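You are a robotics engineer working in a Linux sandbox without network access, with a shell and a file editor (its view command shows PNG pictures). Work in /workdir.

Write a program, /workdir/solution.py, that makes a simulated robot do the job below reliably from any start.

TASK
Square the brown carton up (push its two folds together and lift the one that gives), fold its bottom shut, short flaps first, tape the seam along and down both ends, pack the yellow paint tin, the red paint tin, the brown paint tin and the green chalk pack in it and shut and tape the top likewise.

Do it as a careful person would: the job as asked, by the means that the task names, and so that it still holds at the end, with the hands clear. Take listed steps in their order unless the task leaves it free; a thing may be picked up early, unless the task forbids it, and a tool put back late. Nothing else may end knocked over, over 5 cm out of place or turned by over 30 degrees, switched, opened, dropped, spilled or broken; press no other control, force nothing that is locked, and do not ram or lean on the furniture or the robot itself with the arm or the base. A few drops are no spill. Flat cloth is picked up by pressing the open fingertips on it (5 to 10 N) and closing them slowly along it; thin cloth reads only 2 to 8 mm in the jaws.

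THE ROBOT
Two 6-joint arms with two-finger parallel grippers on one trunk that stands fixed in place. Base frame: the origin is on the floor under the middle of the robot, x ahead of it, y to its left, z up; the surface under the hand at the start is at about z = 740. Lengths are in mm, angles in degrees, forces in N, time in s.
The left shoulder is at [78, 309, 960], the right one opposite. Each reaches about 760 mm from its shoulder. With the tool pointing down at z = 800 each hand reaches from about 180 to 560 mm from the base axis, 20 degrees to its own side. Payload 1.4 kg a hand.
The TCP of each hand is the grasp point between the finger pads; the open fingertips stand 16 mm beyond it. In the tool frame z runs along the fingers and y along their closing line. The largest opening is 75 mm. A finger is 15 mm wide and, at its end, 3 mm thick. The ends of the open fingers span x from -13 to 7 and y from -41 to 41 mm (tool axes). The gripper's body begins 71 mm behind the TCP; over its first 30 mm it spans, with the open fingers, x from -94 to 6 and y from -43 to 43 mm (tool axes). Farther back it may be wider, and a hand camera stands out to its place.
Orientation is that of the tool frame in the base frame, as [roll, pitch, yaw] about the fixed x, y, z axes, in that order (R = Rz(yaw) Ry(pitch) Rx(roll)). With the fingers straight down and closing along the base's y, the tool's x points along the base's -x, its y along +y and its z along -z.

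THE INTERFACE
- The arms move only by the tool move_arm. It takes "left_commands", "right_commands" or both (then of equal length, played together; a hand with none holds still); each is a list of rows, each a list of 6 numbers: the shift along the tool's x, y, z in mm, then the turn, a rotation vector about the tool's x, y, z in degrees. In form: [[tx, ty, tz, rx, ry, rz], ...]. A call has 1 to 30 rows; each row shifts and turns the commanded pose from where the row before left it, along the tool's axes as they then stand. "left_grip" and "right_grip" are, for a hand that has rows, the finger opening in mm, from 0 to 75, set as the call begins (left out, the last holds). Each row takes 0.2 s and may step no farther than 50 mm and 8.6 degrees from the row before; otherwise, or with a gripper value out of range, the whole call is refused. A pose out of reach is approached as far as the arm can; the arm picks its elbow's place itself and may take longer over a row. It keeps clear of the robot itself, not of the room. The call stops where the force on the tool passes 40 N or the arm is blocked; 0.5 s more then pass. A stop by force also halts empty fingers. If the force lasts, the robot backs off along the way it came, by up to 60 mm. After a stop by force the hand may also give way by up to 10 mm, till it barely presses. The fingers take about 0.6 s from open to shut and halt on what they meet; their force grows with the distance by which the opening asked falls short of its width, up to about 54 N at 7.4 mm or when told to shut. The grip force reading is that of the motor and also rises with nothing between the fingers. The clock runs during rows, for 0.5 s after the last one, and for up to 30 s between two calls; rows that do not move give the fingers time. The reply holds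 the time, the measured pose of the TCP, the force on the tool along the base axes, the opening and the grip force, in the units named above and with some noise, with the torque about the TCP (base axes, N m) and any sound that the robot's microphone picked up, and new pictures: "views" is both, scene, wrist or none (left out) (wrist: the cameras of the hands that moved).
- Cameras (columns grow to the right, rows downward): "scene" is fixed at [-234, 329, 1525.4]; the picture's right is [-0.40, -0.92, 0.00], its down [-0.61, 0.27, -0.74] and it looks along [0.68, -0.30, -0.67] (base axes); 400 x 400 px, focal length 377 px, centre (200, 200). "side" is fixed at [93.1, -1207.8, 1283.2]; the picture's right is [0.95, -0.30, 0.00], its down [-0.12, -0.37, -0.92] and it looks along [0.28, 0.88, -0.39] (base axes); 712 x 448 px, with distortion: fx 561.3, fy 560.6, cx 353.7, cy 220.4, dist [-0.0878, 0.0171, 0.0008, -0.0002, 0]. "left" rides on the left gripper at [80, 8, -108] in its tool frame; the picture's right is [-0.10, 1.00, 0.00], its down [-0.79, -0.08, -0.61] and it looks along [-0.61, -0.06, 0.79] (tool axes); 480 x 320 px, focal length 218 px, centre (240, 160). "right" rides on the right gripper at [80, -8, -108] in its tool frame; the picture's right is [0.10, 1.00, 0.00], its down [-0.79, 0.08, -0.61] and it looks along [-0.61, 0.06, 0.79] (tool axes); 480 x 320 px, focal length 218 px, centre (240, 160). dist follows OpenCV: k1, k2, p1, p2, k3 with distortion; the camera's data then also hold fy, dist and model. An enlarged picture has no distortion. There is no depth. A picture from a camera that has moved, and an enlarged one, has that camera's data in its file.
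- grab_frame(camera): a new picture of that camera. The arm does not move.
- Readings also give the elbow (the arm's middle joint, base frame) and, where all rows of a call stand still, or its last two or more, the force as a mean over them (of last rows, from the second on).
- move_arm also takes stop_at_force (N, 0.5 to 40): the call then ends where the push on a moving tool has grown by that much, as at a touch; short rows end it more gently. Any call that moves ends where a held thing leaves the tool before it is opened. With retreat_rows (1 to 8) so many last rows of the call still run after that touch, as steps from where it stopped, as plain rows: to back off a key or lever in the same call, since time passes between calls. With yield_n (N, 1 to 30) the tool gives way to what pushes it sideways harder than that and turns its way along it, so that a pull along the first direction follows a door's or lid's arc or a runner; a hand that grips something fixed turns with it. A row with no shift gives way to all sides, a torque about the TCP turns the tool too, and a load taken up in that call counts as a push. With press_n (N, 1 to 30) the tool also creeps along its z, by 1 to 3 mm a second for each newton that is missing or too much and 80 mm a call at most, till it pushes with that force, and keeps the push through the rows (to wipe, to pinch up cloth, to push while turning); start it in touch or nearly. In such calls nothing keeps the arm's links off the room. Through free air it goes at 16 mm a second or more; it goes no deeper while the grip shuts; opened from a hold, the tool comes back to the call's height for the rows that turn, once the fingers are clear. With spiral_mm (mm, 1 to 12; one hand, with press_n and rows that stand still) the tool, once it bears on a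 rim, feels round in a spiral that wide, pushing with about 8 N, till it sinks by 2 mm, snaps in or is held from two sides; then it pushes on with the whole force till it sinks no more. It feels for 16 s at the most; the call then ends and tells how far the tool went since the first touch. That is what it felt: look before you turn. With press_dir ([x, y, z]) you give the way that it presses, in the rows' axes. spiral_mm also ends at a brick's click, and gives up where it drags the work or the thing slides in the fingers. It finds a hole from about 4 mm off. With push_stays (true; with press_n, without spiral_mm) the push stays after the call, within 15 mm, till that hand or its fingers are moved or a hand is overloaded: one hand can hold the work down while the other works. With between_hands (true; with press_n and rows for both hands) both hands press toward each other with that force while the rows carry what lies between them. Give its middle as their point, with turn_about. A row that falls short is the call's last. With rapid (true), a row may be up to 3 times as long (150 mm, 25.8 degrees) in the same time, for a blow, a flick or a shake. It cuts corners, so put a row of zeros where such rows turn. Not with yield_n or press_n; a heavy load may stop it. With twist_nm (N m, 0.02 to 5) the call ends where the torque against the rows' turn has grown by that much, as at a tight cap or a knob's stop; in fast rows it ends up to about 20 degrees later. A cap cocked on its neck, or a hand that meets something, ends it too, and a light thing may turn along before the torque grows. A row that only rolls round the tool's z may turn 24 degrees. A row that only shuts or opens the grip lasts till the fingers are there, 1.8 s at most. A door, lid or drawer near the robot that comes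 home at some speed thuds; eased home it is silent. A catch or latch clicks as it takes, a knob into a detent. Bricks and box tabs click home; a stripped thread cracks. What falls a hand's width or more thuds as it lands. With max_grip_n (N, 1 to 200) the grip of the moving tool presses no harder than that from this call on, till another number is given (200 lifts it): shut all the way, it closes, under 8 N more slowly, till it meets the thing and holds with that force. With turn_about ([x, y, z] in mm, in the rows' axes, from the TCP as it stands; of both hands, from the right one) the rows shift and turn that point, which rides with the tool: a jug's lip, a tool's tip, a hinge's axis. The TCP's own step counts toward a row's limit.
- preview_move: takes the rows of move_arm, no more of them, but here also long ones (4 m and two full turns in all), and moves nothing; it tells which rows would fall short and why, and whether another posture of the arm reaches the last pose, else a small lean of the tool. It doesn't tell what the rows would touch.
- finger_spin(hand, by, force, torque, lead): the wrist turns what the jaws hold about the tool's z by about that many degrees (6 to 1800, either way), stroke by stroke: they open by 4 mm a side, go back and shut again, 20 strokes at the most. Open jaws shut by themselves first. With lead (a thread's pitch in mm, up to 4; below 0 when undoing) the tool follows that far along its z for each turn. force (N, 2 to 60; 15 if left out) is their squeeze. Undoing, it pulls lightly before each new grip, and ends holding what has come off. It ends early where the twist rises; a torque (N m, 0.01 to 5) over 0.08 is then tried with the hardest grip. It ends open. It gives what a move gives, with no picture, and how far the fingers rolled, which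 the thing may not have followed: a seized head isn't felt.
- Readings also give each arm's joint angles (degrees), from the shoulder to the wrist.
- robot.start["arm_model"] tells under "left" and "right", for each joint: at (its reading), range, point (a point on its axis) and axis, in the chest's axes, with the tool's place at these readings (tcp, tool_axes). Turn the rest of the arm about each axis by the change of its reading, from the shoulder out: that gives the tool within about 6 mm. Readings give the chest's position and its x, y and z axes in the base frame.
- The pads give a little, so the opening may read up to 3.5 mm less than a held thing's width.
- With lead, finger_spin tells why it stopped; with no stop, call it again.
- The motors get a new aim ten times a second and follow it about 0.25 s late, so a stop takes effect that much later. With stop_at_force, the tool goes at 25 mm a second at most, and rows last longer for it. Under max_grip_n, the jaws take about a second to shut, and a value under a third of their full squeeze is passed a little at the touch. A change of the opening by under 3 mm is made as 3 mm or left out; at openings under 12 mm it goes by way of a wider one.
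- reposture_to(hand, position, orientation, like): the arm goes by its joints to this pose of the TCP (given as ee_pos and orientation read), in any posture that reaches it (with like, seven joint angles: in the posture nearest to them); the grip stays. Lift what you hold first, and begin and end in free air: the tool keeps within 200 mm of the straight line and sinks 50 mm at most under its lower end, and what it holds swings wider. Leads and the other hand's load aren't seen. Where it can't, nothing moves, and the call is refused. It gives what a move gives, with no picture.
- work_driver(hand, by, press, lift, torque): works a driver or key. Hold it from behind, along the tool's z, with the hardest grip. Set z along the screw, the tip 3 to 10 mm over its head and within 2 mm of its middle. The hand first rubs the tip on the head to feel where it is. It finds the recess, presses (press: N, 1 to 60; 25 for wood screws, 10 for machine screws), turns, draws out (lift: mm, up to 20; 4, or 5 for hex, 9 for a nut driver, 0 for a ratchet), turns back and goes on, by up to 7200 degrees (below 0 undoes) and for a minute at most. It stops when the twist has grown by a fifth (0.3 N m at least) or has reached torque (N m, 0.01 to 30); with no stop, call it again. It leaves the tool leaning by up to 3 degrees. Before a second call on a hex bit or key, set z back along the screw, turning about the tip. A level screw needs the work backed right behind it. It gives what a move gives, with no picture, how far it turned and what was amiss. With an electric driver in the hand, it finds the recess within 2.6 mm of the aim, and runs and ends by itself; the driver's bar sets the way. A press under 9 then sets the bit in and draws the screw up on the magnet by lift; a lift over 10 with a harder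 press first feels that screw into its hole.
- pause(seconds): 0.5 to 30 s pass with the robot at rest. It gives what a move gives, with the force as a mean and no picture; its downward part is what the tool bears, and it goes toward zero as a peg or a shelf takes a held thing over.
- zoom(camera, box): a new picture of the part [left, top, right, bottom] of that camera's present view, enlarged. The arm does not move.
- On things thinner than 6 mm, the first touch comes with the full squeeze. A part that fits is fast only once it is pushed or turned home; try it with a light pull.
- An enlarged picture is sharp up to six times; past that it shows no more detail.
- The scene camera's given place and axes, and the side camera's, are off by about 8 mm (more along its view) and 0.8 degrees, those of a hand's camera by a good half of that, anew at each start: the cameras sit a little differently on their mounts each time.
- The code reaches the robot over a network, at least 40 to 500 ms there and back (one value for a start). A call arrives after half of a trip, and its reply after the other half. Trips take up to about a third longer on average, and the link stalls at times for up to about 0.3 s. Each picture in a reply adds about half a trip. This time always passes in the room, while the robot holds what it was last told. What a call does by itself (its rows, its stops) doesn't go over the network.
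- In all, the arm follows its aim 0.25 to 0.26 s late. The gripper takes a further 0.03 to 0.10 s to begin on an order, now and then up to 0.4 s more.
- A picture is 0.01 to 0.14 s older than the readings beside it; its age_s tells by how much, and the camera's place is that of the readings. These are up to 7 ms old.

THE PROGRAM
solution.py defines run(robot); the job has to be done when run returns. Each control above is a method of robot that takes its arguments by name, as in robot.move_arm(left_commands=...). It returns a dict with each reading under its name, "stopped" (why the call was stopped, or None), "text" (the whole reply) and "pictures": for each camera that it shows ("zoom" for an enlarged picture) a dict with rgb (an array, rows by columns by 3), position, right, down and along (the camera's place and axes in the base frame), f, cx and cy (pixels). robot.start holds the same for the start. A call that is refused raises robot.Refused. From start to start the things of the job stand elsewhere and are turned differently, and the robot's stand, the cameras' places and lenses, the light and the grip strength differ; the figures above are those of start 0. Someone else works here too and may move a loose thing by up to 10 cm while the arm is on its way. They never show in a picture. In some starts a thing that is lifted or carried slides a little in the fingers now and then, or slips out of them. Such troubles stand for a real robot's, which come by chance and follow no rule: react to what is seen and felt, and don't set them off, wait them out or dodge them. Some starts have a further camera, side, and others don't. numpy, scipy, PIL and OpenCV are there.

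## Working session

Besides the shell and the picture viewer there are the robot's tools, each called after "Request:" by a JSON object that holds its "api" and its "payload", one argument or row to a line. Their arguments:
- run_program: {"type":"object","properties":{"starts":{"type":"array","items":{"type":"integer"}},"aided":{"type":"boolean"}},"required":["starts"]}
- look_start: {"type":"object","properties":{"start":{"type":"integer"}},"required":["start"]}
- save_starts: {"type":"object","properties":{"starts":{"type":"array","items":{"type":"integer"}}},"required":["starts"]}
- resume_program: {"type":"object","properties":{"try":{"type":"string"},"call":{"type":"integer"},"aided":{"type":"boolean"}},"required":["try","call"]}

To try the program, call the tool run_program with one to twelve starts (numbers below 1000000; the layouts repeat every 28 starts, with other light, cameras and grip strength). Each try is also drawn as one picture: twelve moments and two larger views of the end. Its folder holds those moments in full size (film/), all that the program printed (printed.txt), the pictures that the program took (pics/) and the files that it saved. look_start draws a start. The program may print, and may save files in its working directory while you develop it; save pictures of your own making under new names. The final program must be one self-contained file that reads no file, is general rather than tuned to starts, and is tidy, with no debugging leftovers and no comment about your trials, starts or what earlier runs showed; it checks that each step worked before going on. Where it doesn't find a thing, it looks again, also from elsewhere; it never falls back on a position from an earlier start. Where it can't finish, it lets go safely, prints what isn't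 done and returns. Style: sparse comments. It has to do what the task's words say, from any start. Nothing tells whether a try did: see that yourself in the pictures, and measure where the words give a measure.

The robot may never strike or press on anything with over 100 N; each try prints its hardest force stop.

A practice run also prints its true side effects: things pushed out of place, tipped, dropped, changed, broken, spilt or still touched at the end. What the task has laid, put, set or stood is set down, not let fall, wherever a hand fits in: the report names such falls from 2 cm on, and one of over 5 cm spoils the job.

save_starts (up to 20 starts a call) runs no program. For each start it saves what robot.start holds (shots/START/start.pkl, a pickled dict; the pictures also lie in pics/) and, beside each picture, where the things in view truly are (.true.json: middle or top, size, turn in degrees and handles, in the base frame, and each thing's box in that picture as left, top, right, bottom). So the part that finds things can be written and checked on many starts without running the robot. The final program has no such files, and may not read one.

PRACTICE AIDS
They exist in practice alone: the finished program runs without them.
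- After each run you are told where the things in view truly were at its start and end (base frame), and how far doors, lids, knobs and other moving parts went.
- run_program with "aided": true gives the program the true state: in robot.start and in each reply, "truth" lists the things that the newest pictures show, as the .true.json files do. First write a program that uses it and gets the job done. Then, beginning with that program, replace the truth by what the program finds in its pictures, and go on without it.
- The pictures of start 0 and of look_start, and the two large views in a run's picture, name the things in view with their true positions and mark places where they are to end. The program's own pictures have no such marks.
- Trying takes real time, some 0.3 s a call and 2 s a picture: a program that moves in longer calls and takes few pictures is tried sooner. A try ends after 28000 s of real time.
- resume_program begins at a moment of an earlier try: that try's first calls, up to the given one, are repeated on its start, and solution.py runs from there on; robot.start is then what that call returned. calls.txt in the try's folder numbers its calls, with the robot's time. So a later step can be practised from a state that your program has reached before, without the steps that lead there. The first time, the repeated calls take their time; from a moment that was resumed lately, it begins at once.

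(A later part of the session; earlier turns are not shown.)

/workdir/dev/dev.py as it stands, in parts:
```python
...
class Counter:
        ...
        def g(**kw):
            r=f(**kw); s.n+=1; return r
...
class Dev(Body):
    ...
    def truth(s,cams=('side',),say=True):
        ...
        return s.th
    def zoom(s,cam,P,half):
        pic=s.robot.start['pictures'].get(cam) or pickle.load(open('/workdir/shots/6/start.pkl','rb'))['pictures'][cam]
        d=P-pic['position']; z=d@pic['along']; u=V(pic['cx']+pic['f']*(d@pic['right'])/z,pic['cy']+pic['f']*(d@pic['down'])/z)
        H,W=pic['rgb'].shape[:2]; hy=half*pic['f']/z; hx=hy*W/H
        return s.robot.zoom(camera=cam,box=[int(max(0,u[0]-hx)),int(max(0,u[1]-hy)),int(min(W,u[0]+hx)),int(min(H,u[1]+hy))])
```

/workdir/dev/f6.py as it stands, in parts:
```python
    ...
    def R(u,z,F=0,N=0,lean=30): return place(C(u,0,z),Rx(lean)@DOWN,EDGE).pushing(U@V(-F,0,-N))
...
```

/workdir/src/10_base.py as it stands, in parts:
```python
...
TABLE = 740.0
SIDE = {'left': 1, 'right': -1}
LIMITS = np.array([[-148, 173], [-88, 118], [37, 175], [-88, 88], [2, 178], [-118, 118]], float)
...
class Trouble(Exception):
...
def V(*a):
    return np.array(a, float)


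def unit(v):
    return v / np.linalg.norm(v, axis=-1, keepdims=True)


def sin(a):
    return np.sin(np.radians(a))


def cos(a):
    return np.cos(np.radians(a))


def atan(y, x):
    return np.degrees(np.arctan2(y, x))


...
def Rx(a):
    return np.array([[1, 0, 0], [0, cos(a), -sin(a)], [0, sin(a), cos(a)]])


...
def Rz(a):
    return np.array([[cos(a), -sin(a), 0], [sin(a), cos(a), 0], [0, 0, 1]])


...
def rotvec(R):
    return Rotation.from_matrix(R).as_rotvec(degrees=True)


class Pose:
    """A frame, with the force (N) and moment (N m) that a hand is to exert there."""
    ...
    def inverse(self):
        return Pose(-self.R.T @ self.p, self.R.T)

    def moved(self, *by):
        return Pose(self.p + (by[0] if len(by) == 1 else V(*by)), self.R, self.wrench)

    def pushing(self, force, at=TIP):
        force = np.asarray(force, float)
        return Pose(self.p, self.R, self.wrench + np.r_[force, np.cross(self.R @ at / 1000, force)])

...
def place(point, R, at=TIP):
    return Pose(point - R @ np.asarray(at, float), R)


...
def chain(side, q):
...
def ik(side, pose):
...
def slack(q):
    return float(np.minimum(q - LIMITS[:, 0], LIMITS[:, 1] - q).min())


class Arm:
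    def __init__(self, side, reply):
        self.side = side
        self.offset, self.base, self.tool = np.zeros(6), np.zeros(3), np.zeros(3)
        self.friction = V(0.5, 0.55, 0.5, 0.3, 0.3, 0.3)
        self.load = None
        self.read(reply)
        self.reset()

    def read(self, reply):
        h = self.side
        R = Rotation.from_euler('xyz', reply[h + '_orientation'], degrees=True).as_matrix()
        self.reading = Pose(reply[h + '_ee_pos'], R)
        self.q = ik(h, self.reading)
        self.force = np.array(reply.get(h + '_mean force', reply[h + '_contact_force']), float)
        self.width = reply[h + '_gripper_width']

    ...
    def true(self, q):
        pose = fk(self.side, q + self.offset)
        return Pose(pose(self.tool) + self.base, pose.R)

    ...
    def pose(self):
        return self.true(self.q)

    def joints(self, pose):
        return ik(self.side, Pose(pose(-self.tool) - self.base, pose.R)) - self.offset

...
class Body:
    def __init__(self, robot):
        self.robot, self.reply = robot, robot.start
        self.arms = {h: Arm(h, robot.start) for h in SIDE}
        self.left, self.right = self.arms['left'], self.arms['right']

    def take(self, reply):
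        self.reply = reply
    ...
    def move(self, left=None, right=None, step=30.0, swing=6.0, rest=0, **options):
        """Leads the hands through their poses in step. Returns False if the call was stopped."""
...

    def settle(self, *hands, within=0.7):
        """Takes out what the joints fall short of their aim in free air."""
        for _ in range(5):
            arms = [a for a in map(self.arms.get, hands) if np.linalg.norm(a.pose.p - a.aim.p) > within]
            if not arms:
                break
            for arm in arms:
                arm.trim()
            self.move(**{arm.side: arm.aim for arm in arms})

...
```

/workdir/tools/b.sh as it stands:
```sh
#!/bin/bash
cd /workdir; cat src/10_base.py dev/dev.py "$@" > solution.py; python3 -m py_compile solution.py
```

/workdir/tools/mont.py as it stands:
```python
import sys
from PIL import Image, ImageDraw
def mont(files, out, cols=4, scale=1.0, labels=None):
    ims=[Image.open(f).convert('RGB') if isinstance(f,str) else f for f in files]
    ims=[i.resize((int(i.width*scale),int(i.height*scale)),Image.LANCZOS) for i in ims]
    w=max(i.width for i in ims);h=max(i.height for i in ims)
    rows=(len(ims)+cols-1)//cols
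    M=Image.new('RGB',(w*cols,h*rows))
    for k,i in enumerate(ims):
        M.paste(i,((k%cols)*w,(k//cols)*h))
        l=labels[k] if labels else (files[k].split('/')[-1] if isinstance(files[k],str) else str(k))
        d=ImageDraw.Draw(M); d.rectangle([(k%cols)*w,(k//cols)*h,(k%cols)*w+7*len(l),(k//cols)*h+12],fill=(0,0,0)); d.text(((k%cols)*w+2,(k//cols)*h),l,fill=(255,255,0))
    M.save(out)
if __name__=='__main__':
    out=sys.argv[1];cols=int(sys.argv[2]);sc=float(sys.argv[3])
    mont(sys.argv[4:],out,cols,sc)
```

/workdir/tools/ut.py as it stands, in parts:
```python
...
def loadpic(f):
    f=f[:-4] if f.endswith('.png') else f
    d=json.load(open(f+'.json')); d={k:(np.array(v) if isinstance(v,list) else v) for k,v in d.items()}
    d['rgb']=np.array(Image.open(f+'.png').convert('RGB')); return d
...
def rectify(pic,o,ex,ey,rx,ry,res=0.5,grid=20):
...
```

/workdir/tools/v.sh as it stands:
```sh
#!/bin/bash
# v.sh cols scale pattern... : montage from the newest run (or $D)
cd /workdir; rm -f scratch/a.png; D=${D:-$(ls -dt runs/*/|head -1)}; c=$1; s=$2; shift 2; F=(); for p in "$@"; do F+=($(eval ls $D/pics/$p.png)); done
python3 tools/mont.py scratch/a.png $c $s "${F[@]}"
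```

Request:
{"api": "run_program", "payload": {
  "starts": [6],
  "aided": true
}}

```text
start 6: the program ran to its end; ended at 35 s after 35 calls; force stops 0; side effects: none; picture: runs/025_start6/film.png
truly, at the start (base frame, mm): brown carton middle [420.0, -60.0, 742.0], turned -90.0 degrees; yellow paint tin middle [457.0, 199.0, 759.0], turned 2.0 degrees; brown carton inside top [375.0, -60.0, 813.0], turned -90.0 degrees; red paint tin middle [604.0, 130.0, 759.0], turned -175.0 degrees; brown paint tin middle [474.0, 302.0, 759.0], turned -159.0 degrees; green chalk pack middle [342.0, 296.0, 753.0], turned -70.0 degrees; brown carton left bottom flap middle [338.0, -30.0, 748.0], turned to 0.0 degrees (shut 90.0, open 0.0); brown carton front bottom flap middle [334.0, -60.0, 742.0], turned to 0.0 degrees (shut 90.0, open 0.0); brown carton left wall middle [420.0, -30.0, 748.0], turned to 2.0 degrees (shut 90.0, open 0.0); brown carton back bottom flap middle [334.0, -200.0, 751.0], turned to 0.0 degrees (shut 90.0, open 0.0); brown carton right bottom flap middle [338.0, -230.0, 744.0], turned to -0.0 degrees (shut 90.0, open 0.0); brown carton back wall middle [420.0, -200.0, 751.0], turned to 178.0 degrees (shut 90.0, open 0.0); brown carton left top flap middle [502.0, -30.0, 748.0], turned to 0.0 degrees (shut 90.0, open 0.0); brown carton front top flap middle [506.0, -60.0, 742.0], turned to 0.0 degrees (shut 90.0, open 0.0); brown carton right wall middle [420.0, -230.0, 744.0], turned to 2.0 degrees (shut 90.0, open 0.0); brown carton back top flap middle [506.0, -200.0, 751.0], turned to 0.0 degrees (shut 90.0, open 0.0)
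truly, at the end (base frame, mm): brown carton middle [423.0, -36.0, 742.0], turned -91.0 degrees; yellow paint tin middle [457.0, 199.0, 759.0], turned 2.0 degrees; brown carton inside top [378.0, -36.0, 813.0], turned -91.0 degrees; red paint tin middle [604.0, 130.0, 759.0], turned -175.0 degrees; brown paint tin middle [474.0, 302.0, 759.0], turned -159.0 degrees; green chalk pack middle [342.0, 296.0, 753.0], turned -70.0 degrees; brown carton left wall middle [425.0, 60.0, 814.0], turned to 85.3 degrees (shut 90.0, open 0.0); brown carton right wall middle [421.0, -144.0, 813.0], turned to 85.3 degrees (shut 90.0, open 0.0); brown carton left top flap middle [507.0, 58.0, 814.0], turned to 0.0 degrees (shut 90.0, open 0.0); brown carton left bottom flap middle [342.0, 61.0, 814.0], turned to 0.0 degrees (shut 90.0, open 0.0); brown carton right bottom flap middle [339.0, -142.0, 813.0], turned to -0.0 degrees (shut 90.0, open 0.0); brown carton right top flap middle [504.0, -145.0, 813.0], turned to -0.0 degrees (shut 90.0, open 0.0); brown carton back wall middle [423.0, -48.0, 885.0], turned to 94.7 degrees (shut 90.0, open 0.0); brown carton back bottom flap middle [337.0, -46.0, 885.0], turned to 0.0 degrees (shut 90.0, open 0.0); brown carton back top flap middle [509.0, -49.0, 885.0], turned to 0.0 degrees (shut 90.0, open 0.0); red tape gun middle [454.0, -456.0, 769.0], turned 10.0 degrees
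truly, parts that move: brown carton left bottom flap turns from 90 (shut) to 0 (open) degrees: 0 at the start, 0 to 0 on the way, 0 at the end; brown carton front bottom flap turns from 90 (shut) to 0 (open) degrees: 0 at the start, 0 to 1.1 on the way, 1 at the end; brown carton left wall turns from 90 (shut) to 0 (open) degrees: 2 at the start, 2 to 135 on the way, 85.3 at the end; brown carton back bottom flap turns from 90 (shut) to 0 (open) degrees: 0 at the start, 0 to 0 on the way, 0 at the end; brown carton right bottom flap turns from 90 (shut) to 0 (open) degrees: -0 at the start, -0 to -0 on the way, -0 at the end; brown carton back wall turns from 90 (shut) to 0 (open) degrees: 178 at the start, 45 to 178 on the way, 94.7 at the end; brown carton left top flap turns from 90 (shut) to 0 (open) degrees: 0 at the start, 0 to 0 on the way, 0 at the end; brown carton front top flap turns from 90 (shut) to 0 (open) degrees: 0 at the start, 0 to 0 on the way, 0 at the end
 [-0.7  2.6  0.8] rot [ 1.1  0.  -0.3] F [ 4.1 -6.6 -1.2] w 0.0
  10 l p [414.2  54.1 759. ] err [-5.8  0.1  3.1] rot [ 0.3  0.9 -0.5] F [-2.2 23.7 10.6] w 0.0
  10 r p [ 418.6 -296.1  761.3] err [-1.4  8.5  3.2] rot [ 1.8 -0.  -0.3] F [  7.2 -23.7   0.4] w 0.0
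u0 232.08333029547592
  11 l p [414.2  54.3 758.9] err [-5.8  0.3  3. ] rot [ 0.4  0.9 -0.5] F [-0.8 22.5 10.9] w 0.0
  11 r p [ 422.1 -292.5  782.2] err [ 2.1  0.1 -0.1] rot [ 0.8 -1.1  0.1] F [ -0.6 -23.3  -0.3] w 0.0
  T 12 brown[421, -53, 742]y-90t0 insid[376, -53, 814]y-90t th=11
   fold [221.7   2.3  30. ]
  13 l p [415.4  57.2 758.2] err [-4.6  3.2  2.4] rot [ 0.8  1.  -0.1] F [ 0.1 11.   7.5] w 0.0
  13 r p [ 422.6 -265.4  845.3] err [2.6 1.5 2.2] rot [-0.  -0.8  0.4] F [ 0.  -9.8  2.8] w 0.0
  T 14 brown[421, -54, 742]y-90t0 insid[376, -54, 814]y-90t th=41
   fold [194.9   2.7  93. ]
  15 l p [415.9  60.4 756.9] err [-4.1  4.3  2.5] rot [0.7 1.4 0.2] F [0.5 4.9 5.9] w 0.0
  15 r p [ 422.2 -202.5  887.5] err [2.2 6.2 2.8] rot [ 0.8 -0.6  0.4] F [ 0.1 -3.3  0.3] w 0.0
  T 16 brown[421, -54, 743]y-90t1 insid[376, -55, 815]y-90t th=74
   fold [131.7   2.3 135.3]
  18 l p [416.5  62.5 755. ] err [-3.5  4.8  2. ] rot [0.5 1.3 0.2] F [0.  4.5 7.8] w 0.0
  18 r p [ 419.3 -138.7  893.9] err [-0.7 10.3  1.3] rot [ 1.6 -0.5  0.8] F [-2.2 -1.9  1.1] w 0.0
  T 19 brown[421, -54, 745]y-90t1 insid[374, -55, 815]y-90t th=101
   fold [ 67.8  -0.8 141.8]
  20 l p [417.5  64.5 754.2] err [-2.5  6.6  1.5] rot [0.3 1.1 0.3] F [2.7 0.7 4.1] w 0.0
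  20 r p [ 416.5 -118.5  886.1] err [-3.5  6.8 -2.3] rot [0.7 0.4 0.9] F [-3.  -1.8  3.7] w 0.0
  T 21 brown[420, -54, 744]y-91t1 insid[376, -55, 815]y-91t th=110
   fold [ 47.8  -3.8 133.9]
  T 23 brown[420, -54, 742]y-91t0 insid[376, -54, 813]y-91t th=109
  24 r p [417.4 -86.  871.2] err [-2.6  6.  -3.2] rot [0.3 0.1 0.6] F [ 0.7 -1.4  3.6] w 0.0
  T 25 brown[420, -54, 742]y-91t0 insid[376, -54, 813]y-91t th=124
   fold [ 15.3  -2.7 118.9]
  27 r p [417.1 -63.7 853.7] err [-2.9 -0.5  1.5] rot [0.3 0.2 0.5] F [-7.3 -6.   5.3] w 0.0
  T 28 brown[420, -54, 742]y-91t0 insid[376, -53, 813]y-91t th=135
   fold [ -6.9  -3.1 101.4]
  29 r p [419.6 -48.4 852.2] err [-0.4 -0.7 18.8] rot [ 1.2  0.1 -0.2] F [-4.  -5.8 11.8] w 0.0
  T 30 brown[423, -38, 742]y-91t0 insid[378, -37, 813]y-91t th=135
   fold [-22.5  -0.4 100.1]
  T 33 brown[423, -36, 742]y-91t0 insid[378, -36, 813]y-91t th=85
  T 35 brown[423, -36, 742]y-91t0 insid[378, -36, 813]y-91t red t[454, -456, 769]y10t0 th=85
```

```bash
cd /workdir; cat > tools/geo.py <<'E'
exec(open('/workdir/src/10_base.py').read())
np.set_printoptions(precision=1, suppress=True, linewidth=200)
def cloud(open_=0):
    P=[]
    o=open_/2
    for s in (1,-1):
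        for xp,zp,t in ((-6,-16,3),(7,-16,3),(-6,20,13),(32,20,13),(-6,55,23),(60,42,10),(100,55,10)):
            P+= [(-xp,s*o,-zp),(-xp,s*(o+t),-zp)]
        for xp in (-6,44,94):
            for zp in (60,85): P.append((-xp,s*max(43,o+23),-zp))
    for zp in (100,145,190):
        for a in range(0,360,45): P.append((-44+30*cos(a),30*sin(a),-zp))
    for xp in (-71,-105):
        for zp in (98,132):
            for y in (-25,25): P.append((-xp,y,-zp))
    return np.array(P,float)
def armpts(side,q):
    t,p,a=chain(side,q); w=p[-1]; ax=a[4]
    out=[w+ax*k for k in (-115,-60,60)]+[p[3]+(w-p[3])*k for k in (0,.5)]+[p[2]+(p[3]-p[2])*k for k in (.5,.75)]
    return np.array(out)
def boxdist(P,B,half):
    d=np.abs(B.inverse()(P))-half
    return np.linalg.norm(np.maximum(d,0),axis=1)+np.minimum(d.max(1),0)
E
cat > scratch/k1.py <<'E'
exec(open('/workdir/tools/geo.py').read())
P=cloud(70)
for cx,cy,yaw in ((430,-80,-90),(480,-80,-90),(430,-120,-75),(480,-120,-75),(400,-100,-60)):
  res=[]
  for side in ('right','left'):
    s=-SIDE[side]; best=[]
    for a in (25,35,45,55,65):
      for w0 in (-110,-90,-75,-60,-45,-30):
        for flip in (1,-1):
            m=99; tb=999; bd=999
            for ph in range(0,91,15):
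                zc=740+73.5*cos(ph)+121.5*sin(ph)+(15 if 0<ph<90 else 0)
                B=Pose((cx,cy,zc),Rz(yaw)@Rx(-ph))
                w=V(0,sin(w0),cos(w0)); u=V(s,0,0); z=-(u*cos(a)+w*sin(a)); x=flip*(-u*sin(a)+w*cos(a))
                H=B@place(u*104,np.c_[x,np.cross(z,x),z]); q=ik(side,H); m=min(m,slack(q))
                Q=H(P); tb=min(tb,Q[:,2].min()-740,armpts(side,q)[:,2].min()-775); bd=min(bd,boxdist(Q[P[:,2]<-30],B,V(103.5,121.5,73.5)).min())
            if tb>10 and bd>8: best.append((round(m),a,w0,flip,round(tb),round(bd)))
    print(cx,cy,yaw,side,sorted(best)[::-1][:5])
E
python3 scratch/k1.py
```

```text
430 -80 -90 right [(2, 45, -60, 1, 17, 26), (-1, 55, -60, 1, 27, 11), (-5, 25, -60, -1, 28, 23), (-5, 25, -75, -1, 12, 23), (-16, 45, -45, 1, 23, 20)]
430 -80 -90 left [(16, 25, -45, -1, 17, 23), (0, 45, -45, 1, 13, 20), (-7, 25, -30, -1, 20, 24), (-9, 35, -30, 1, 15, 55), (-14, 55, -45, 1, 34, 9)]
480 -80 -90 right [(5, 25, -75, -1, 12, 23), (-11, 45, -60, 1, 17, 26), (-17, 55, -60, 1, 27, 11), (-21, 25, -60, -1, 28, 23), (-55, 45, -45, 1, 23, 20)]
480 -80 -90 left [(-25, 25, -45, -1, 18, 23), (-37, 45, -45, 1, 14, 20), (-48, 35, -30, 1, 15, 55), (-84, 55, -45, 1, 35, 9), (-90, 25, -30, -1, 20, 24)]
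430 -120 -75 right [(-10, 45, -75, 1, 14, 23), (-47, 45, -60, 1, 17, 26), (-50, 55, -60, 1, 27, 11), (-79, 25, -60, -1, 28, 23), (-98, 45, -45, 1, 23, 20)]
430 -120 -75 left [(16, 25, -30, -1, 20, 24), (15, 35, -30, -1, 43, 9), (13, 25, -45, -1, 12, 23), (-23, 65, -30, 1, 52, 25), (-24, 55, -30, 1, 51, 31)]
480 -120 -75 right [(-66, 45, -75, 1, 14, 23), (-109, 25, -90, 1, 16, 62), (-127, 45, -60, 1, 17, 26), (-131, 55, -60, 1, 27, 11), (-161, 25, -60, -1, 28, 23)]
480 -120 -75 left [(21, 25, -45, -1, 12, 23), (15, 35, -30, -1, 43, 9), (15, 25, -30, -1, 20, 24), (-21, 55, -30, 1, 51, 31), (-21, 55, -45, 1, 33, 9)]
400 -100 -60 right [(-41, 45, -75, 1, 14, 23), (-90, 55, -60, 1, 27, 11), (-93, 45, -60, 1, 17, 26), (-142, 45, -45, 1, 23, 20), (-149, 55, -45, 1, 38, 9)]
400 -100 -60 left [(25, 35, -30, -1, 43, 9), (17, 25, -30, -1, 20, 24), (6, 25, -45, -1, 12, 23), (-46, 65, -30, 1, 52, 25), (-51, 55, -30, 1, 51, 31)]
```

```bash
cd /workdir; cat > scratch/k1.py <<'E'
exec(open('/workdir/tools/geo.py').read())
P=cloud(50)
def ev(side,cx,cy,yaw,a,w0,flip,dz,h0,h1,show=False):
    s=-SIDE[side]; m=99; tb=999; bd=999
    for ph in range(0,91,15):
        zc=740+h0*cos(ph)+h1*sin(ph)+(15 if 0<ph<90 else 0)
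        B=Pose((cx,cy,zc),Rz(yaw)@Rx(-ph))
        w=V(0,sin(w0),cos(w0)); u=V(s,0,0); z=-(u*cos(a)+w*sin(a)); x=flip*(-u*sin(a)+w*cos(a))
        H=B@place(u*104+V(0,*dz),np.c_[x,np.cross(z,x),z]); q=ik(side,H); m=min(m,slack(q))
        Q=H(P); tb=min(tb,Q[:,2].min()-740,armpts(side,q)[:,2].min()-775); bd=min(bd,boxdist(Q[P[:,2]<-30],B,V(103.5,h1,h0)).min())
        if show and ph in(0,90): print('      ',q)
    return m,tb,bd
for cx,cy,yaw in ((400,-40,-90),(440,-40,-90),(480,-40,-90),(440,-100,-90),(480,-100,-90)):
  for side in ('right','left'):
    best=[]
    for a in (15,22,30,38,46):
      for w0 in range(-110,-19,10):
        for flip in (1,-1):
            m,tb,bd=ev(side,cx,cy,yaw,a,w0,flip,(0,0),73.5,121.5)
            if tb>8 and bd>8: best.append((round(m),a,w0,flip,round(tb),round(bd)))
    best.sort(reverse=True); print(cx,cy,yaw,side,best[:3])
    if cx==440: ev(side,cx,cy,yaw,*best[0][1:4],(0,0),73.5,121.5,True)
E
python3 scratch/k1.py
```

```text
400 -40 -90 right [(17, 30, -60, 1, 10, 50), (15, 38, -60, 1, 18, 35), (12, 46, -60, 1, 27, 26)]
400 -40 -90 left [(15, 30, -50, -1, 17, 12), (13, 22, -40, -1, 16, 29), (4, 38, -40, 1, 10, 38)]
440 -40 -90 right [(10, 30, -60, 1, 10, 50), (8, 38, -60, 1, 18, 35), (7, 38, -70, 1, 9, 29)]
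       [ -4.1  50.3 131.9 -58.2  26.5  85.4]
       [-3.4 56.1 81.2 77.5 31.8 84.5]
440 -40 -90 left [(6, 30, -50, -1, 18, 12), (2, 22, -40, -1, 16, 29), (-7, 38, -40, 1, 11, 38)]
       [ 19.6  35.6 144.8 -64.1  46.6 -72.7]
       [ 12.2  61.4  55.2  82.3  23.9 -66.4]
480 -40 -90 right [(13, 38, -70, 1, 9, 29), (10, 46, -70, 1, 17, 16), (9, 22, -70, -1, 19, 29)]
480 -40 -90 left [(-26, 38, -40, 1, 12, 38), (-28, 30, -30, 1, 10, 59), (-35, 30, -50, -1, 19, 12)]
440 -100 -90 right [(9, 46, -70, 1, 19, 16), (9, 38, -70, 1, 13, 29), (5, 22, -70, 1, 8, 64)]
       [-12.3  49.3 143.2 -76.9  34.6  82.6]
       [-8.5 50.6 78.  78.6 49.4 79.4]
440 -100 -90 left [(20, 30, -50, -1, 16, 12), (12, 22, -40, -1, 16, 29), (9, 22, -30, -1, 14, 31)]
       [ 29.7  38.3 139.  -64.4  55.8 -67.4]
       [ 19.1  59.9  57.1  66.1  22.6 -49.3]
480 -100 -90 right [(1, 46, -70, 1, 18, 16), (1, 38, -70, 1, 12, 29), (-7, 30, -70, -1, 29, 12)]
480 -100 -90 left [(-9, 22, -40, -1, 16, 29), (-32, 30, -50, -1, 16, 12), (-55, 30, -20, 1, 13, 59)]
```

```bash
cd /workdir; cat tools/tops.py; cat tools/ut.py | head -60
```

```text
exec(open('/workdir/tools/ut.py').read())
ims=[];lab=[]
for s in map(int,sys.argv[2:]):
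    pic=loadpic(glob.glob(f'shots/{s}/pics/*_{sys.argv[1]}.png')[0])
    im=rectify(pic,(0,0,742),(0,-1,0),(1,0,0),(-450,700),(120,820),res=3.6,grid=100); ims.append(im); lab.append(str(s))
mont(ims,'scratch/a.png',4,1,lab)
import sys,json,glob,cv2
sys.path.insert(0,'/workdir/tools')
exec(open('/workdir/dev/lib0.py').read()); exec(open('/workdir/dev/kin.py').read())
from PIL import Image, ImageDraw
from mont import mont
def loadpic(f):
    f=f[:-4] if f.endswith('.png') else f
    d=json.load(open(f+'.json')); d={k:(np.array(v) if isinstance(v,list) else v) for k,v in d.items()}
    d['rgb']=np.array(Image.open(f+'.png').convert('RGB')); return d
def ray(pic,u):
    u=np.asarray(u,float); x=(u[...,0]-pic['cx'])/pic['f']; y=(u[...,1]-pic['cy'])/pic.get('fy',pic['f'])
    if 'dist' in pic:
        o=cv2.undistortPoints(np.stack([x,y],-1).reshape(-1,1,2),np.eye(3),np.array(pic['dist'],float)).reshape(x.shape+(2,)); x,y=o[...,0],o[...,1]
    return pic['along']+x[...,None]*pic['right']+y[...,None]*pic['down']
def onplane(pic,u,z):
    d=ray(pic,u); return pic['position']+d*((z-pic['position'][2])/d[...,2])[...,None]
def rectify(pic,o,ex,ey,rx,ry,res=0.5,grid=20):
    xs=np.arange(rx[0],rx[1],res); ys=np.arange(ry[1],ry[0],-res); X,Y=np.meshgrid(xs,ys)
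    P=np.asarray(o,float)+X[...,None]*np.asarray(ex,float)+Y[...,None]*np.asarray(ey,float); u=project(pic,P).astype(np.float32)
    im=Image.fromarray(cv2.remap(pic['rgb'],u[...,0],u[...,1],cv2.INTER_CUBIC))
    if grid:
        d=ImageDraw.Draw(im,'RGBA')
        for x in np.arange(np.ceil(rx[0]/grid)*grid,rx[1],grid): d.line([((x-rx[0])/res,0),((x-rx[0])/res,im.height)],fill=(0,0,255,70)); d.text(((x-rx[0])/res+1,14),str(int(x)),fill=(0,0,255))
        for y in np.arange(np.ceil(ry[0]/grid)*grid,ry[1],grid): d.line([(0,(ry[1]-y)/res),(im.width,(ry[1]-y)/res)],fill=(0,0,255,70)); d.text((1,(ry[1]-y)/res),str(int(y)),fill=(0,0,255))
    return im
from scipy.optimize import least_squares
from scipy.ndimage import map_coordinates
def brown(rgb):
    f=cv2.GaussianBlur(rgb.astype(np.float32),(0,0),0.7)
    return (f[...,0]-f[...,2])/(f.sum(-1)+30), f.mean(-1)
def moved(pic,x,about):
    Q=rv(x[3:]); d=dict(pic); d['position']=about+Q@(pic['position']-about)+x[:3]
    for k in ('right','down','along'): d[k]=Q@pic[k]
    return d
def flat_edges():
    segs=[]
    for s in (1,-1):
        segs+=[((-97,s*121.5,742),(38,s*121.5,742),(0,s,0)),((43,s*121.5,751),(237,s*121.5,751),(0,s,0)),((-97,s*52,744),(-97,s*118,744),(-1,0,0)),((237,s*52,751),(237,s*118,751),(1,0,0))]
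    segs+=[((-100,-48,744),(-100,48,744),(-1,0,0)),((240,-48,751),(240,48,751),(1,0,0))]
    P=[];N=[]
    for a,b,n in segs:
        a,b=V(*a),V(*b); k=int(np.linalg.norm(b-a)/5)
        for t in np.linspace(0.05,0.95,k): P.append(a+t*(b-a)); N.append(n)
    return np.array(P),np.array(N,float)
def fit_cam(pic,c,yaw,about):
    P,N=flat_edges(); P=P@Rz(yaw).T+V(c[0],c[1],0); N=N@Rz(yaw).T
    B,L=brown(pic['rgb']); x=np.zeros(6); H,W=B.shape
    for rng in (25,20,12,8,5,3,3):
        cam=moved(pic,x,about); u=project(cam,P); n=project(cam,P+N)-u
        T=np.cross(N,[0,0,1]); t=project(cam,P+T)-u; t/=np.linalg.norm(t,axis=1)[:,None]; n=n-t*(n*t).sum(1)[:,None]; n/=np.linalg.norm(n,axis=1)[:,None]
        s=np.arange(-rng,rng+.01,.25); U=u[:,None]+s[None,:,None]*n[:,None]
        g=lambda I,o: map_coordinates(I,[(U+o*n[:,None])[...,1]-.5,(U+o*n[:,None])[...,0]-.5],order=1,cval=np.nan)
        sc=np.nan_to_num((g(B,-1)-g(B,1))*(g(L,3)>80)*(g(L,-3)>80)*(g(B,-3)>0.12),nan=-1)
        k=sc.argmax(1); ok=(sc.max(1)>0.05)&((P-cam['position'])@cam['along']>30)
        tg=U[np.arange(len(k)),k]
        f=lambda x:np.r_[((project(moved(pic,x,about),P[ok])-tg[ok])*n[ok]).sum(1),x[:3]/15,x[3:]/5]
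        r=least_squares(f,x,loss='cauchy',f_scale=max(.5,rng/6)); x=r.x
    sd=np.sqrt(np.diag(np.linalg.inv(r.jac.T@r.jac)))
    return x,ok.sum(),np.median(np.abs(r.fun[:-6])),sd
```

```bash
cd /workdir; cat > scratch/t.py <<'E'
exec(open('/workdir/tools/ut.py').read())
ims=[];lab=[]
for s in range(28):
    pic=loadpic(glob.glob(f'shots/{s}/pics/*_scene.png')[0])
    im=rectify(pic,(0,0,742),(0,-1,0),(1,0,0),(-420,700),(120,860),res=3.5,grid=100); ims.append(im); lab.append(str(s))
mont(ims,'scratch/a.png',5,1,lab)
E
python3 scratch/t.py; python3 -c "
from PIL import Image; print(Image.open('/workdir/scratch/a.png').size)"
```

```text
(1600, 1272)
```

View /workdir/scratch/a.png

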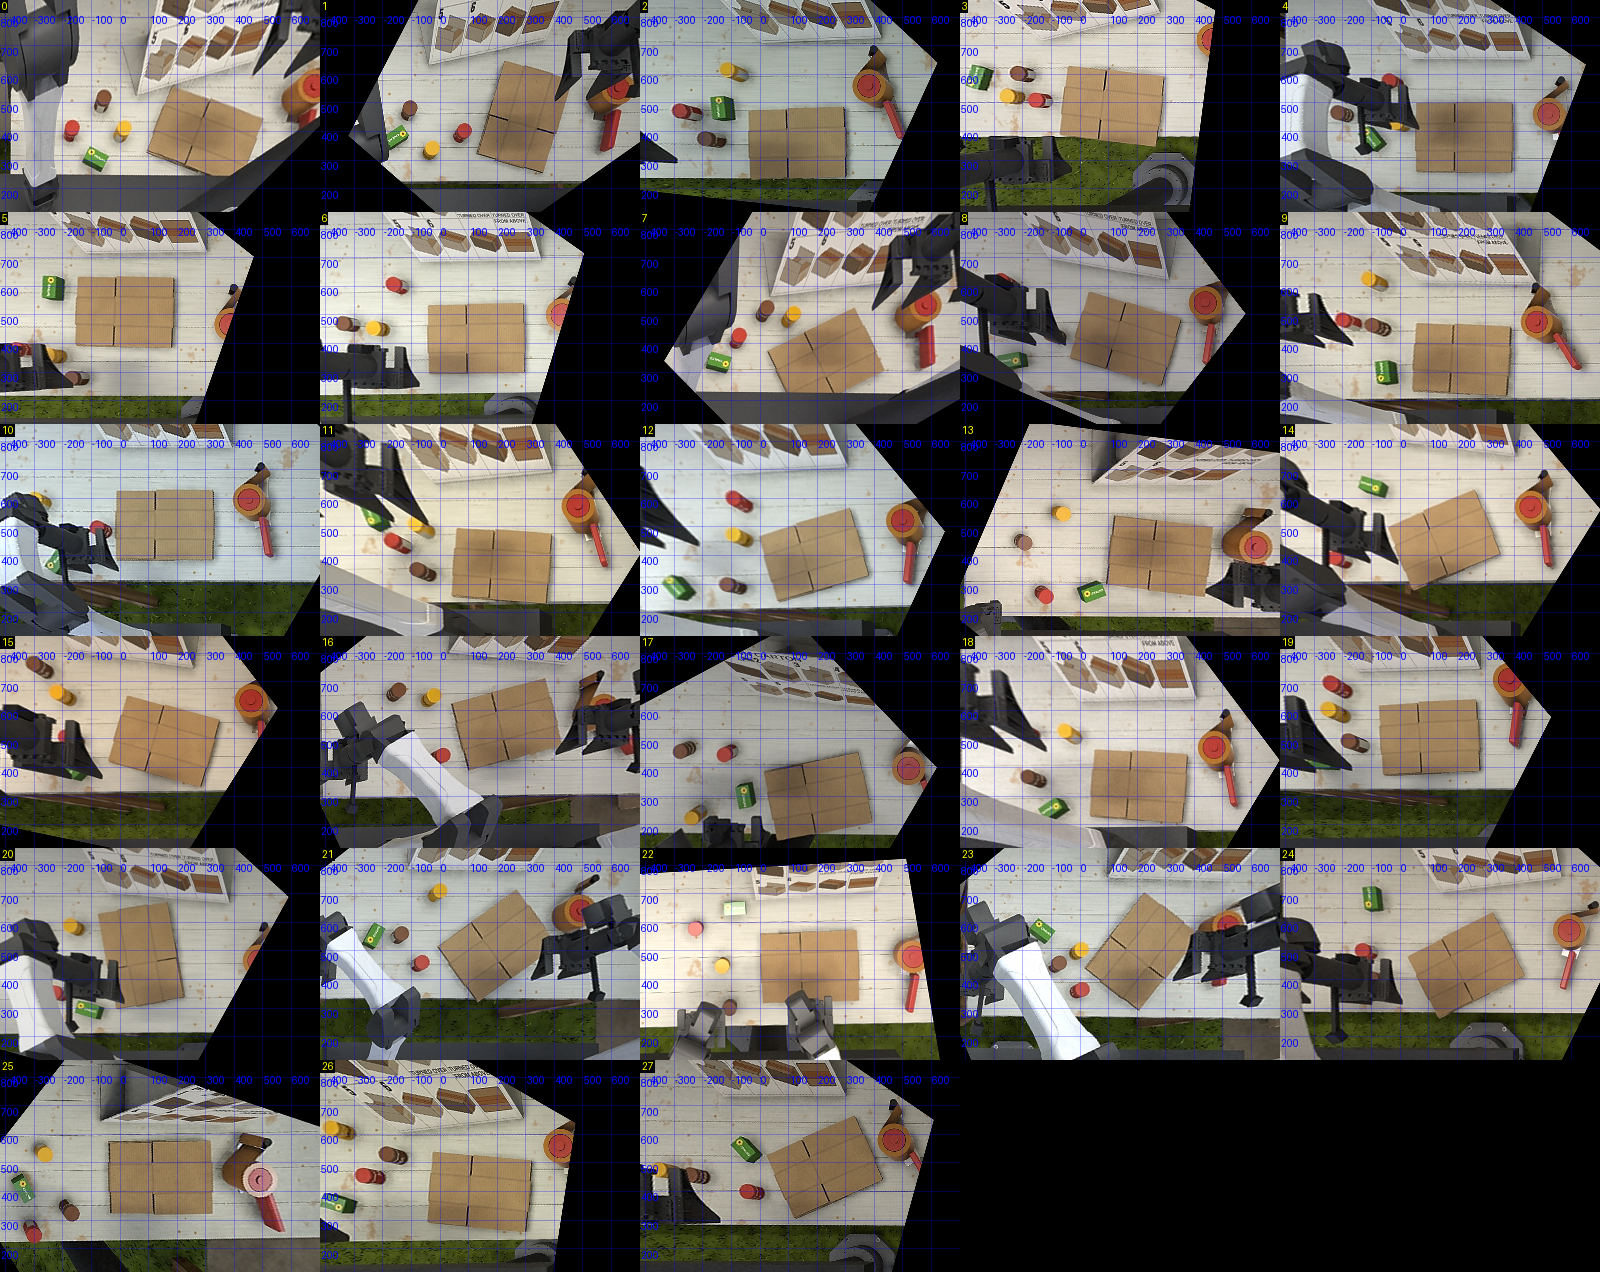

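```bash
cd /workdir; python3 - <<'E'
s=open('src/10_base.py').read()
s=s.replace("""class Arm:
""",'''FINGER = np.array([[0, 2, 11, 6], [-2, 3, -2, 8], [-7, 5, -18, 12], [-12, 8, -38, 18], [-45, 4, -42, 14],
                   [-75, 4, -52, 13], [-92, 4, -58, 9]], float)
PALM = np.array([[x, y, -76, 22] for x in (-14, -44, -74) for y in (-23, 23)] +
                [[-44, 0, z, 33] for z in (-110, -140, -170)] +
                [[25, 0, -100, 12], [55, 0, -106, 12], [87, 0, -115, 28]], float)


def hand_balls(width):
    finger, palm = FINGER + (0, width / 2, 0, 0), PALM * (1, 1 + width / 110, 1, 1)
    return np.vstack([finger, finger * (1, -1, 1, 1), palm])


def balls(side, q, hand):
    """The hand and the arm as rows of centre and radius."""
    tool, p, axes = chain(side, q)
    out = -SIDE[side] * axes[4]
    arm = [p[4] + 50 * out, p[4] + 85 * out, (p[3] + p[4]) / 2 + 60 * out, p[3]]
    arm += [p[2] + k * (p[3] - p[2]) for k in (0, 0.25, 0.5, 0.75)]
    return np.c_[np.vstack([tool(hand[:, :3]), arm]), np.r_[hand[:, 3], 35, 35, 30, 45, 60, 55, 50, 45]]


class Block:
    def __init__(self, pose, *half):
        self.pose, self.half = pose, V(*half)

    def gap(self, balls):
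        d = np.abs((balls[:, :3] - self.pose.p) @ self.pose.R) - self.half
        return (np.linalg.norm(np.maximum(d, 0), axis=1) + np.minimum(d.max(1), 0) - balls[:, 3]).min()


def gap_between(a, b):
    return (np.linalg.norm(a[:, None, :3] - b[None, :, :3], axis=2) - a[:, None, 3] - b[None, :, 3]).min()


def find_way(start, goal, gap, room=25):
    """Joint postures from start to goal that keep clear, by two random trees grown toward each other."""
    ends = [(q, min(gap(q) - 3, room)) for q in (start, goal)]

    def free(a, b):
        n = int(np.abs(b - a).max() / 2.5) + 1
        for k in np.random.default_rng(n).permutation(n):
            q = a + (b - a) * (k + 1) / n
            if gap(q) < min([room] + [g + max(0, np.abs(q - e).max() - 8) for e, g in ends]):
                return False
        return True

    if free(start, goal):
        return [goal]
    rng = np.random.default_rng(0)
    trees = [[[start]], [[goal]]]
    for i in range(1500):
        own, other = trees[i % 2], trees[1 - i % 2]
        aim = np.clip(start + (goal - start) * rng.random() + rng.normal(0, 15 + i / 20, 6), *(LIMITS + (4, -4)).T)
        near = min(own, key=lambda way: np.linalg.norm(way[-1] - aim))
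        q = near[-1] + (aim - near[-1]) * min(1, 35 / np.linalg.norm(aim - near[-1]))
        if not free(near[-1], q):
            continue
        own.append(near + [q])
        link = min(other, key=lambda way: np.linalg.norm(way[-1] - q))
        if free(q, link[-1]):
            rest = (own[-1] + link[::-1])[::1 - 2 * (i % 2)]
            way = [start]
            while len(rest) > 1:
                rest = rest[next(k for k in range(len(rest) - 1, 0, -1) if k == 1 or free(rest[0], rest[k])):]
                way.append(rest[0])
            return way[1:]
    raise Trouble('no clear way for the arm')


class Arm:
''')
s=s.replace("""        self.load = None
""","""        self.load, self.held = None, np.zeros((0, 4))
""")
s=s.replace("""    def settle(self""",'''    def gap(self, side, width=None, ignore=()):
        """How far a posture keeps from the table, the things and the other arm."""
        arm, other = self.arms[side], self.arms['left' if side == 'right' else 'right']
        hand = np.vstack([hand_balls(arm.width if width is None else width), arm.held])
        shift = np.r_[arm.base, 0]
        others = balls(other.side, other.q + other.offset, np.vstack([hand_balls(other.width), other.held]))
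        blocks = [block for name, block in self.blocks.items() if name not in ignore]

        def gap(q):
            own = balls(side, q + arm.offset, hand) + shift
            found = [(own[:, 2] - own[:, 3]).min() - TABLE] + [block.gap(own) for block in blocks]
            return min(found + ([] if 'arm' in ignore else [gap_between(own, others) - 10]))
        return gap

    def travel(self, side, pose, grip=None, ignore=(), **options):
        arm = self.arms[side]
        goal = np.clip(arm.joints(pose), *LIMITS.T)
        way = [arm.q_aim] + find_way(arm.q_aim, goal, self.gap(side, max(arm.width, grip or 0), ignore))
        poses = []
        for a, b in zip(way, way[1:]):
            n = int(max(np.abs(b - a).max() / 7, np.linalg.norm(arm.true(b).p - arm.true(a).p) / 40)) + 1
            poses += [arm.true(a + (b - a) * k / n) for k in range(1, n + 1)]
        if grip is not None:
            options[side + '_grip'] = grip
        return self.move(**{side: poses}, step=48, swing=8.3, **options)

    def settle(self''')
s=s.replace("""        self.left, self.right = self.arms['left'], self.arms['right']
""","""        self.left, self.right = self.arms['left'], self.arms['right']
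        self.blocks = {}
""")
open('src/10_base.py','w').write(s)
s=open('dev/dev.py').read()
s=s.replace("""    def zoom(s""","""    def carton(s,say=False):
        t=s.truth(('side','scene'),say); g=lambda n: V(*t[n]['centre'])
        s.blocks.update({n:Block(Pose(x['centre'],Rz(x['yaw'])),*V(*x['size'])/2) for n,x in t.items() if 'tin' in n or 'chalk' in n or 'gun' in n})
        u=unit(g('right wall')-g('left wall')); c=(g('right wall')+g('left wall'))/2; n=unit(g('back wall')-g('brown carton')); n=unit(n-u*(n@u))
        return Pose(c,np.c_[u,np.cross(n,u),n])
    def zoom(s""")
open('dev/dev.py','w').write(s)
E
cat > dev/f7.py <<'E'
def run(robot):
    b=Dev(robot,('025_start6',35))
    B=b.carton(True); print(B.p,B.R)
    B=Pose(B.p,Rz(atan(B.R[1,0],B.R[0,0])))
    b.blocks['box']=Block(B,104,122,74)
    def H(side,B,out=0,F=0):
        s=-SIDE[side]; a,w0,flip={'right':(38,-60,1),'left':(30,-45,-1)}[side]
        w=V(0,sin(w0),cos(w0)); u=V(s,0,0); z=-(u*cos(a)+w*sin(a)); x=flip*(-u*sin(a)+w*cos(a))
        return (B@place(u*(106+out)+V(0,0,20),np.c_[x,np.cross(z,x),z])).pushing(B.R@(-u*F))
    for h in SIDE:
        print(h,b.arms[h].joints(H(h,B,25)),b.gap(h,45)(b.arms[h].joints(H(h,B,25))))
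        b.travel(h,H(h,B,25),45,say=1)
    b.move(H('left',B),H('right',B),step=8,say=1)
    b.move(H('left',B,0,5),H('right',B,0,5),say=1,tr=1,views='scene')
    def at(ph):
        z=740+73.5*cos(ph)+121.5*sin(ph)+15*min(1,sin(2*ph)*4)
        return Pose((np.interp(ph,[0,90],[B.p[0],420]),np.interp(ph,[0,90],[B.p[1],-100]),z),B.R@Rx(-ph))
    for p0,p1 in ((0,30),(30,60),(60,88)):
        W=[at(p) for p in np.linspace(p0,p1,7)[1:]]
        b.move([H('left',w,0,5) for w in W],[H('right',w,0,5) for w in W],say=1); c=b.carton(True); print(c.p-W[-1].p,rotvec(c.R@W[-1].R.T))
    w=W[-1].moved(0,0,-8)
    b.move([H('left',w,0,5),H('left',w,0,0),H('left',w,25)],[H('right',w,0,5),H('right',w,0,0),H('right',w,25)],step=8,say=1); c=b.carton(True)
E
tools/b.sh dev/f7.py
```

```text
(no output)
```

Request:
{"api": "resume_program", "payload": {
  "try": "025_start6",
  "call": 35,
  "aided": true
}}

```text
start 6: the program ran to its end; ended at 59 s after 20 calls; force stops 0; side effects: carton back is still touched; picture: runs/026_start6/film.png
truly, at the start (base frame, mm): brown carton middle [420.0, -60.0, 742.0], turned -90.0 degrees; yellow paint tin middle [457.0, 199.0, 759.0], turned 2.0 degrees; brown carton inside top [375.0, -60.0, 813.0], turned -90.0 degrees; red paint tin middle [604.0, 130.0, 759.0], turned -175.0 degrees; brown paint tin middle [474.0, 302.0, 759.0], turned -159.0 degrees; green chalk pack middle [342.0, 296.0, 753.0], turned -70.0 degrees; brown carton left bottom flap middle [338.0, -30.0, 748.0], turned to 0.0 degrees (shut 90.0, open 0.0); brown carton front bottom flap middle [334.0, -60.0, 742.0], turned to 0.0 degrees (shut 90.0, open 0.0); brown carton left wall middle [420.0, -30.0, 748.0], turned to 2.0 degrees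 (shut 90.0, open 0.0); brown carton back bottom flap middle [334.0, -200.0, 751.0], turned to 0.0 degrees (shut 90.0, open 0.0); brown carton right bottom flap middle [338.0, -230.0, 744.0], turned to -0.0 degrees (shut 90.0, open 0.0); brown carton back wall middle [420.0, -200.0, 751.0], turned to 178.0 degrees (shut 90.0, open 0.0); brown carton left top flap middle [502.0, -30.0, 748.0], turned to 0.0 degrees (shut 90.0, open 0.0); brown carton front top flap middle [506.0, -60.0, 742.0], turned to 0.0 degrees (shut 90.0, open 0.0); brown carton right wall middle [420.0, -230.0, 744.0], turned to 2.0 degrees (shut 90.0, open 0.0); brown carton back top flap middle [506.0, -200.0, 751.0], turned to 0.0 degrees (shut 90.0, open 0.0)
truly, at the end (base frame, mm): brown carton middle [415.0, 73.0, 742.0], turned -87.0 degrees; yellow paint tin middle [457.0, 200.0, 759.0], turned 3.0 degrees; brown carton inside top [371.0, 70.0, 813.0], turned -87.0 degrees; red paint tin middle [604.0, 130.0, 759.0], turned -175.0 degrees; brown paint tin middle [474.0, 302.0, 759.0], turned -159.0 degrees; green chalk pack middle [342.0, 296.0, 753.0], turned -70.0 degrees; brown carton back wall middle [421.0, -35.0, 835.0], turned to 140.4 degrees (shut 90.0, open 0.0); brown carton back top flap middle [507.0, -31.0, 835.0], turned to 0.0 degrees (shut 90.0, open 0.0); brown carton left wall middle [413.0, 120.0, 790.0], turned to 39.6 degrees (shut 90.0, open 0.0); brown carton left top flap middle [495.0, 124.0, 790.0], turned to 0.0 degrees (shut 90.0, open 0.0); brown carton front top flap middle [502.0, 77.0, 742.0], turned to 0.2 degrees (shut 90.0, open 0.0); brown carton back bottom flap middle [334.0, -39.0, 835.0], turned to 0.0 degrees (shut 90.0, open 0.0); brown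 carton right wall middle [423.0, -82.0, 787.0], turned to 39.6 degrees (shut 90.0, open 0.0); brown carton right top flap middle [505.0, -78.0, 787.0], turned to -0.0 degrees (shut 90.0, open 0.0); brown carton left bottom flap middle [331.0, 116.0, 790.0], turned to 0.0 degrees (shut 90.0, open 0.0); brown carton front bottom flap middle [329.0, 68.0, 742.0], turned to 1.0 degrees (shut 90.0, open 0.0)
truly, parts that move: brown carton left bottom flap turns from 90 (shut) to 0 (open) degrees: 0 at the start, 0 to 0 on the way, 0 at the end; brown carton front bottom flap turns from 90 (shut) to 0 (open) degrees: 0 at the start, 0 to 1.1 on the way, 1 at the end; brown carton left wall turns from 90 (shut) to 0 (open) degrees: 2 at the start, 2 to 135 on the way, 39.6 at the end; brown carton back bottom flap turns from 90 (shut) to 0 (open) degrees: 0 at the start, 0 to 0 on the way, 0 at the end; brown carton right bottom flap turns from 90 (shut) to 0 (open) degrees: -0 at the start, -0 to -0 on the way, -0 at the end; brown carton back wall turns from 90 (shut) to 0 (open) degrees: 178 at the start, 45 to 178 on the way, 140.4 at the end; brown carton left top flap turns from 90 (shut) to 0 (open) degrees: 0 at the start, 0 to 0 on the way, 0 at the end; brown carton front top flap turns from 90 (shut) to 0 (open) degrees: 0 at the start, 0 to 0.2 on the way, 0.2 at the end
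0.  1.]]
left [ 16.1  25.6 145.5 -47.1  41.4 -72.2] 21.463297157508805
  39 l p [417.7 102.2 839.4] err [-2.5 -0.8  0.3] rot [-0.1  0.4 -0.3] F [0.9 2.2 3.7] w 45.0
right [ -8.   38.2 146.2 -60.7  32.8  81.3] 26.479638330531174
  40 r p [ 411.7 -187.3  837.5] err [ 0.  -1.9 -0.9] rot [-0.1  0.4 -0.7] F [ 2.3 -0.7 -0.6] w 45.4
  41 l p [421.2  83.4 835.9] err [ 1.5  5.4 -3.3] rot [0.8 0.4 1.1] F [-2.1  3.7  1.7] w 45.0
  41 r p [ 413.3 -164.   836. ] err [ 1.2 -3.6 -2.4] rot [-0.2  0.4 -1. ] F [ 1.8 -2.9  3.4] w 45.4
  42 l p [421.1  81.1 837.3] err [ 1.4  3.1 -1.9] rot [0.5 0.  0.9] F [0.  7.4 2.2] w 45.0
  42 r p [ 412.9 -162.6  836.2] err [ 0.8 -2.2 -2.2] rot [-0.1  0.5 -0.8] F [ 1.5 -8.2  0. ] w 45.4
  T 43 brown[425, -43, 745]y-89t2 insid[381, -41, 817]y-89t th=86
  44 l p [429.8  49.  913.6] err [-2.4 -9.4  9.1] rot [-2.6 -1.2 -2.1] F [-8.1  2.4 -0.8] w 45.0
  44 r p [ 420.5 -174.8  905.7] err [-4.2  5.2  0.4] rot [0.8 0.4 1. ] F [-1.5  1.5 -2.8] w 45.4
  T 46 brown[415, -18, 742]y-95t0 insid[371, -14, 813]y-95t th=74
[ -8.5  24.3 -67.9] [ -1.3 -29.9  -3.7]
  47 l p [440.2  26.3 922.1] err [ -2.6 -12.5   7.4] rot [-2.8 -1.3 -1.7] F [-11.    0.1  -0.7] w 45.0
  47 r p [ 433.5 -190.   924.1] err [-2.5  9.6  7.3] rot [2.7 0.2 0.8] F [-6.1  4.7  0.8] w 45.4
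  T 49 brown[415, -18, 742]y-95t0 insid[371, -14, 813]y-95t th=74
[ -7.5  43.7 -85.5] [ -2.8 -59.9  -3.5]
LIMIT left [447.9  20.6 874.7] [ 19.2  71.   34.6  85.6  21.7 -50.9]
  50 l p [440.8   1.1 894.4] err [ -7.1 -19.5  19.7] rot [-6.9  0.8 -0.1] F [-10.7  -1.    3.2] w 44.8
  50 r p [ 442.7 -208.5  885.2] err [0.4 9.2 7.6] rot [ 2.   0.  -0.5] F [-6.5  3.2  1.8] w 45.4
  T 52 brown[410, 4, 742]y-93t0 insid[365, 7, 814]y-93t th=58
[-12.6  66.2 -65.2] [ -2.8 -88.4  -2. ]
LIMIT left [447.9  20.6 866.7] [ 19.2  71.3  35.9  84.   21.7 -50.9]
LIMIT left [447.9  20.6 866.7] [ 19.2  71.3  35.9  84.   21.7 -50.9]
LIMIT left [447.9  20.6 866.7] [ 19.2  71.3  35.9  84.   21.7 -50.9]
LIMIT left [448.   26.9 866.7] [ 18.6  71.4  35.7  85.7  21.8 -52.7]
LIMIT left [448.1  33.1 866.7] [ 17.9  71.6  35.5  87.5  21.9 -54.5]
LIMIT left [448.2  39.4 866.7] [ 17.2  71.8  35.2  89.2  22.1 -56.2]
LIMIT left [448.3  45.6 866.7] [ 16.5  72.   34.9  90.9  22.3 -58. ]
  53 l p [449.7  42.  862.7] err [ 1.3 -3.6 -4.1] rot [-1.8 -0.2  0.6] F [ 1.6 -1.8  1.4] w 45.0
  53 r p [ 443.4 -244.8  870.6] err [ 1.6 -2.   1. ] rot [ 0.1 -0.3 -0.7] F [-6.3  3.8  1. ] w 45.4
  T 55 brown[415, 73, 742]y-87t0 insid[371, 70, 813]y-87t th=40
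```

```bash
cd /workdir; ls runs/026_start6/pics | tr '\n' ' '; tools/v.sh 3 0.75 '*side'
```

```text
042_side.json 042_side.png 043_side.json 043_side.png 044_scene.json 044_scene.png 051_scene.json 051_scene.png 052_side.json 052_side.png 054_side.json 054_side.png 055_scene.json 055_scene.png 057_side.json 057_side.png 058_scene.json 058_scene.png 060_side.json 060_side.png 061_scene.json 061_scene.png 063_side.json 063_side.png 064_scene.json 064_scene.png 
```

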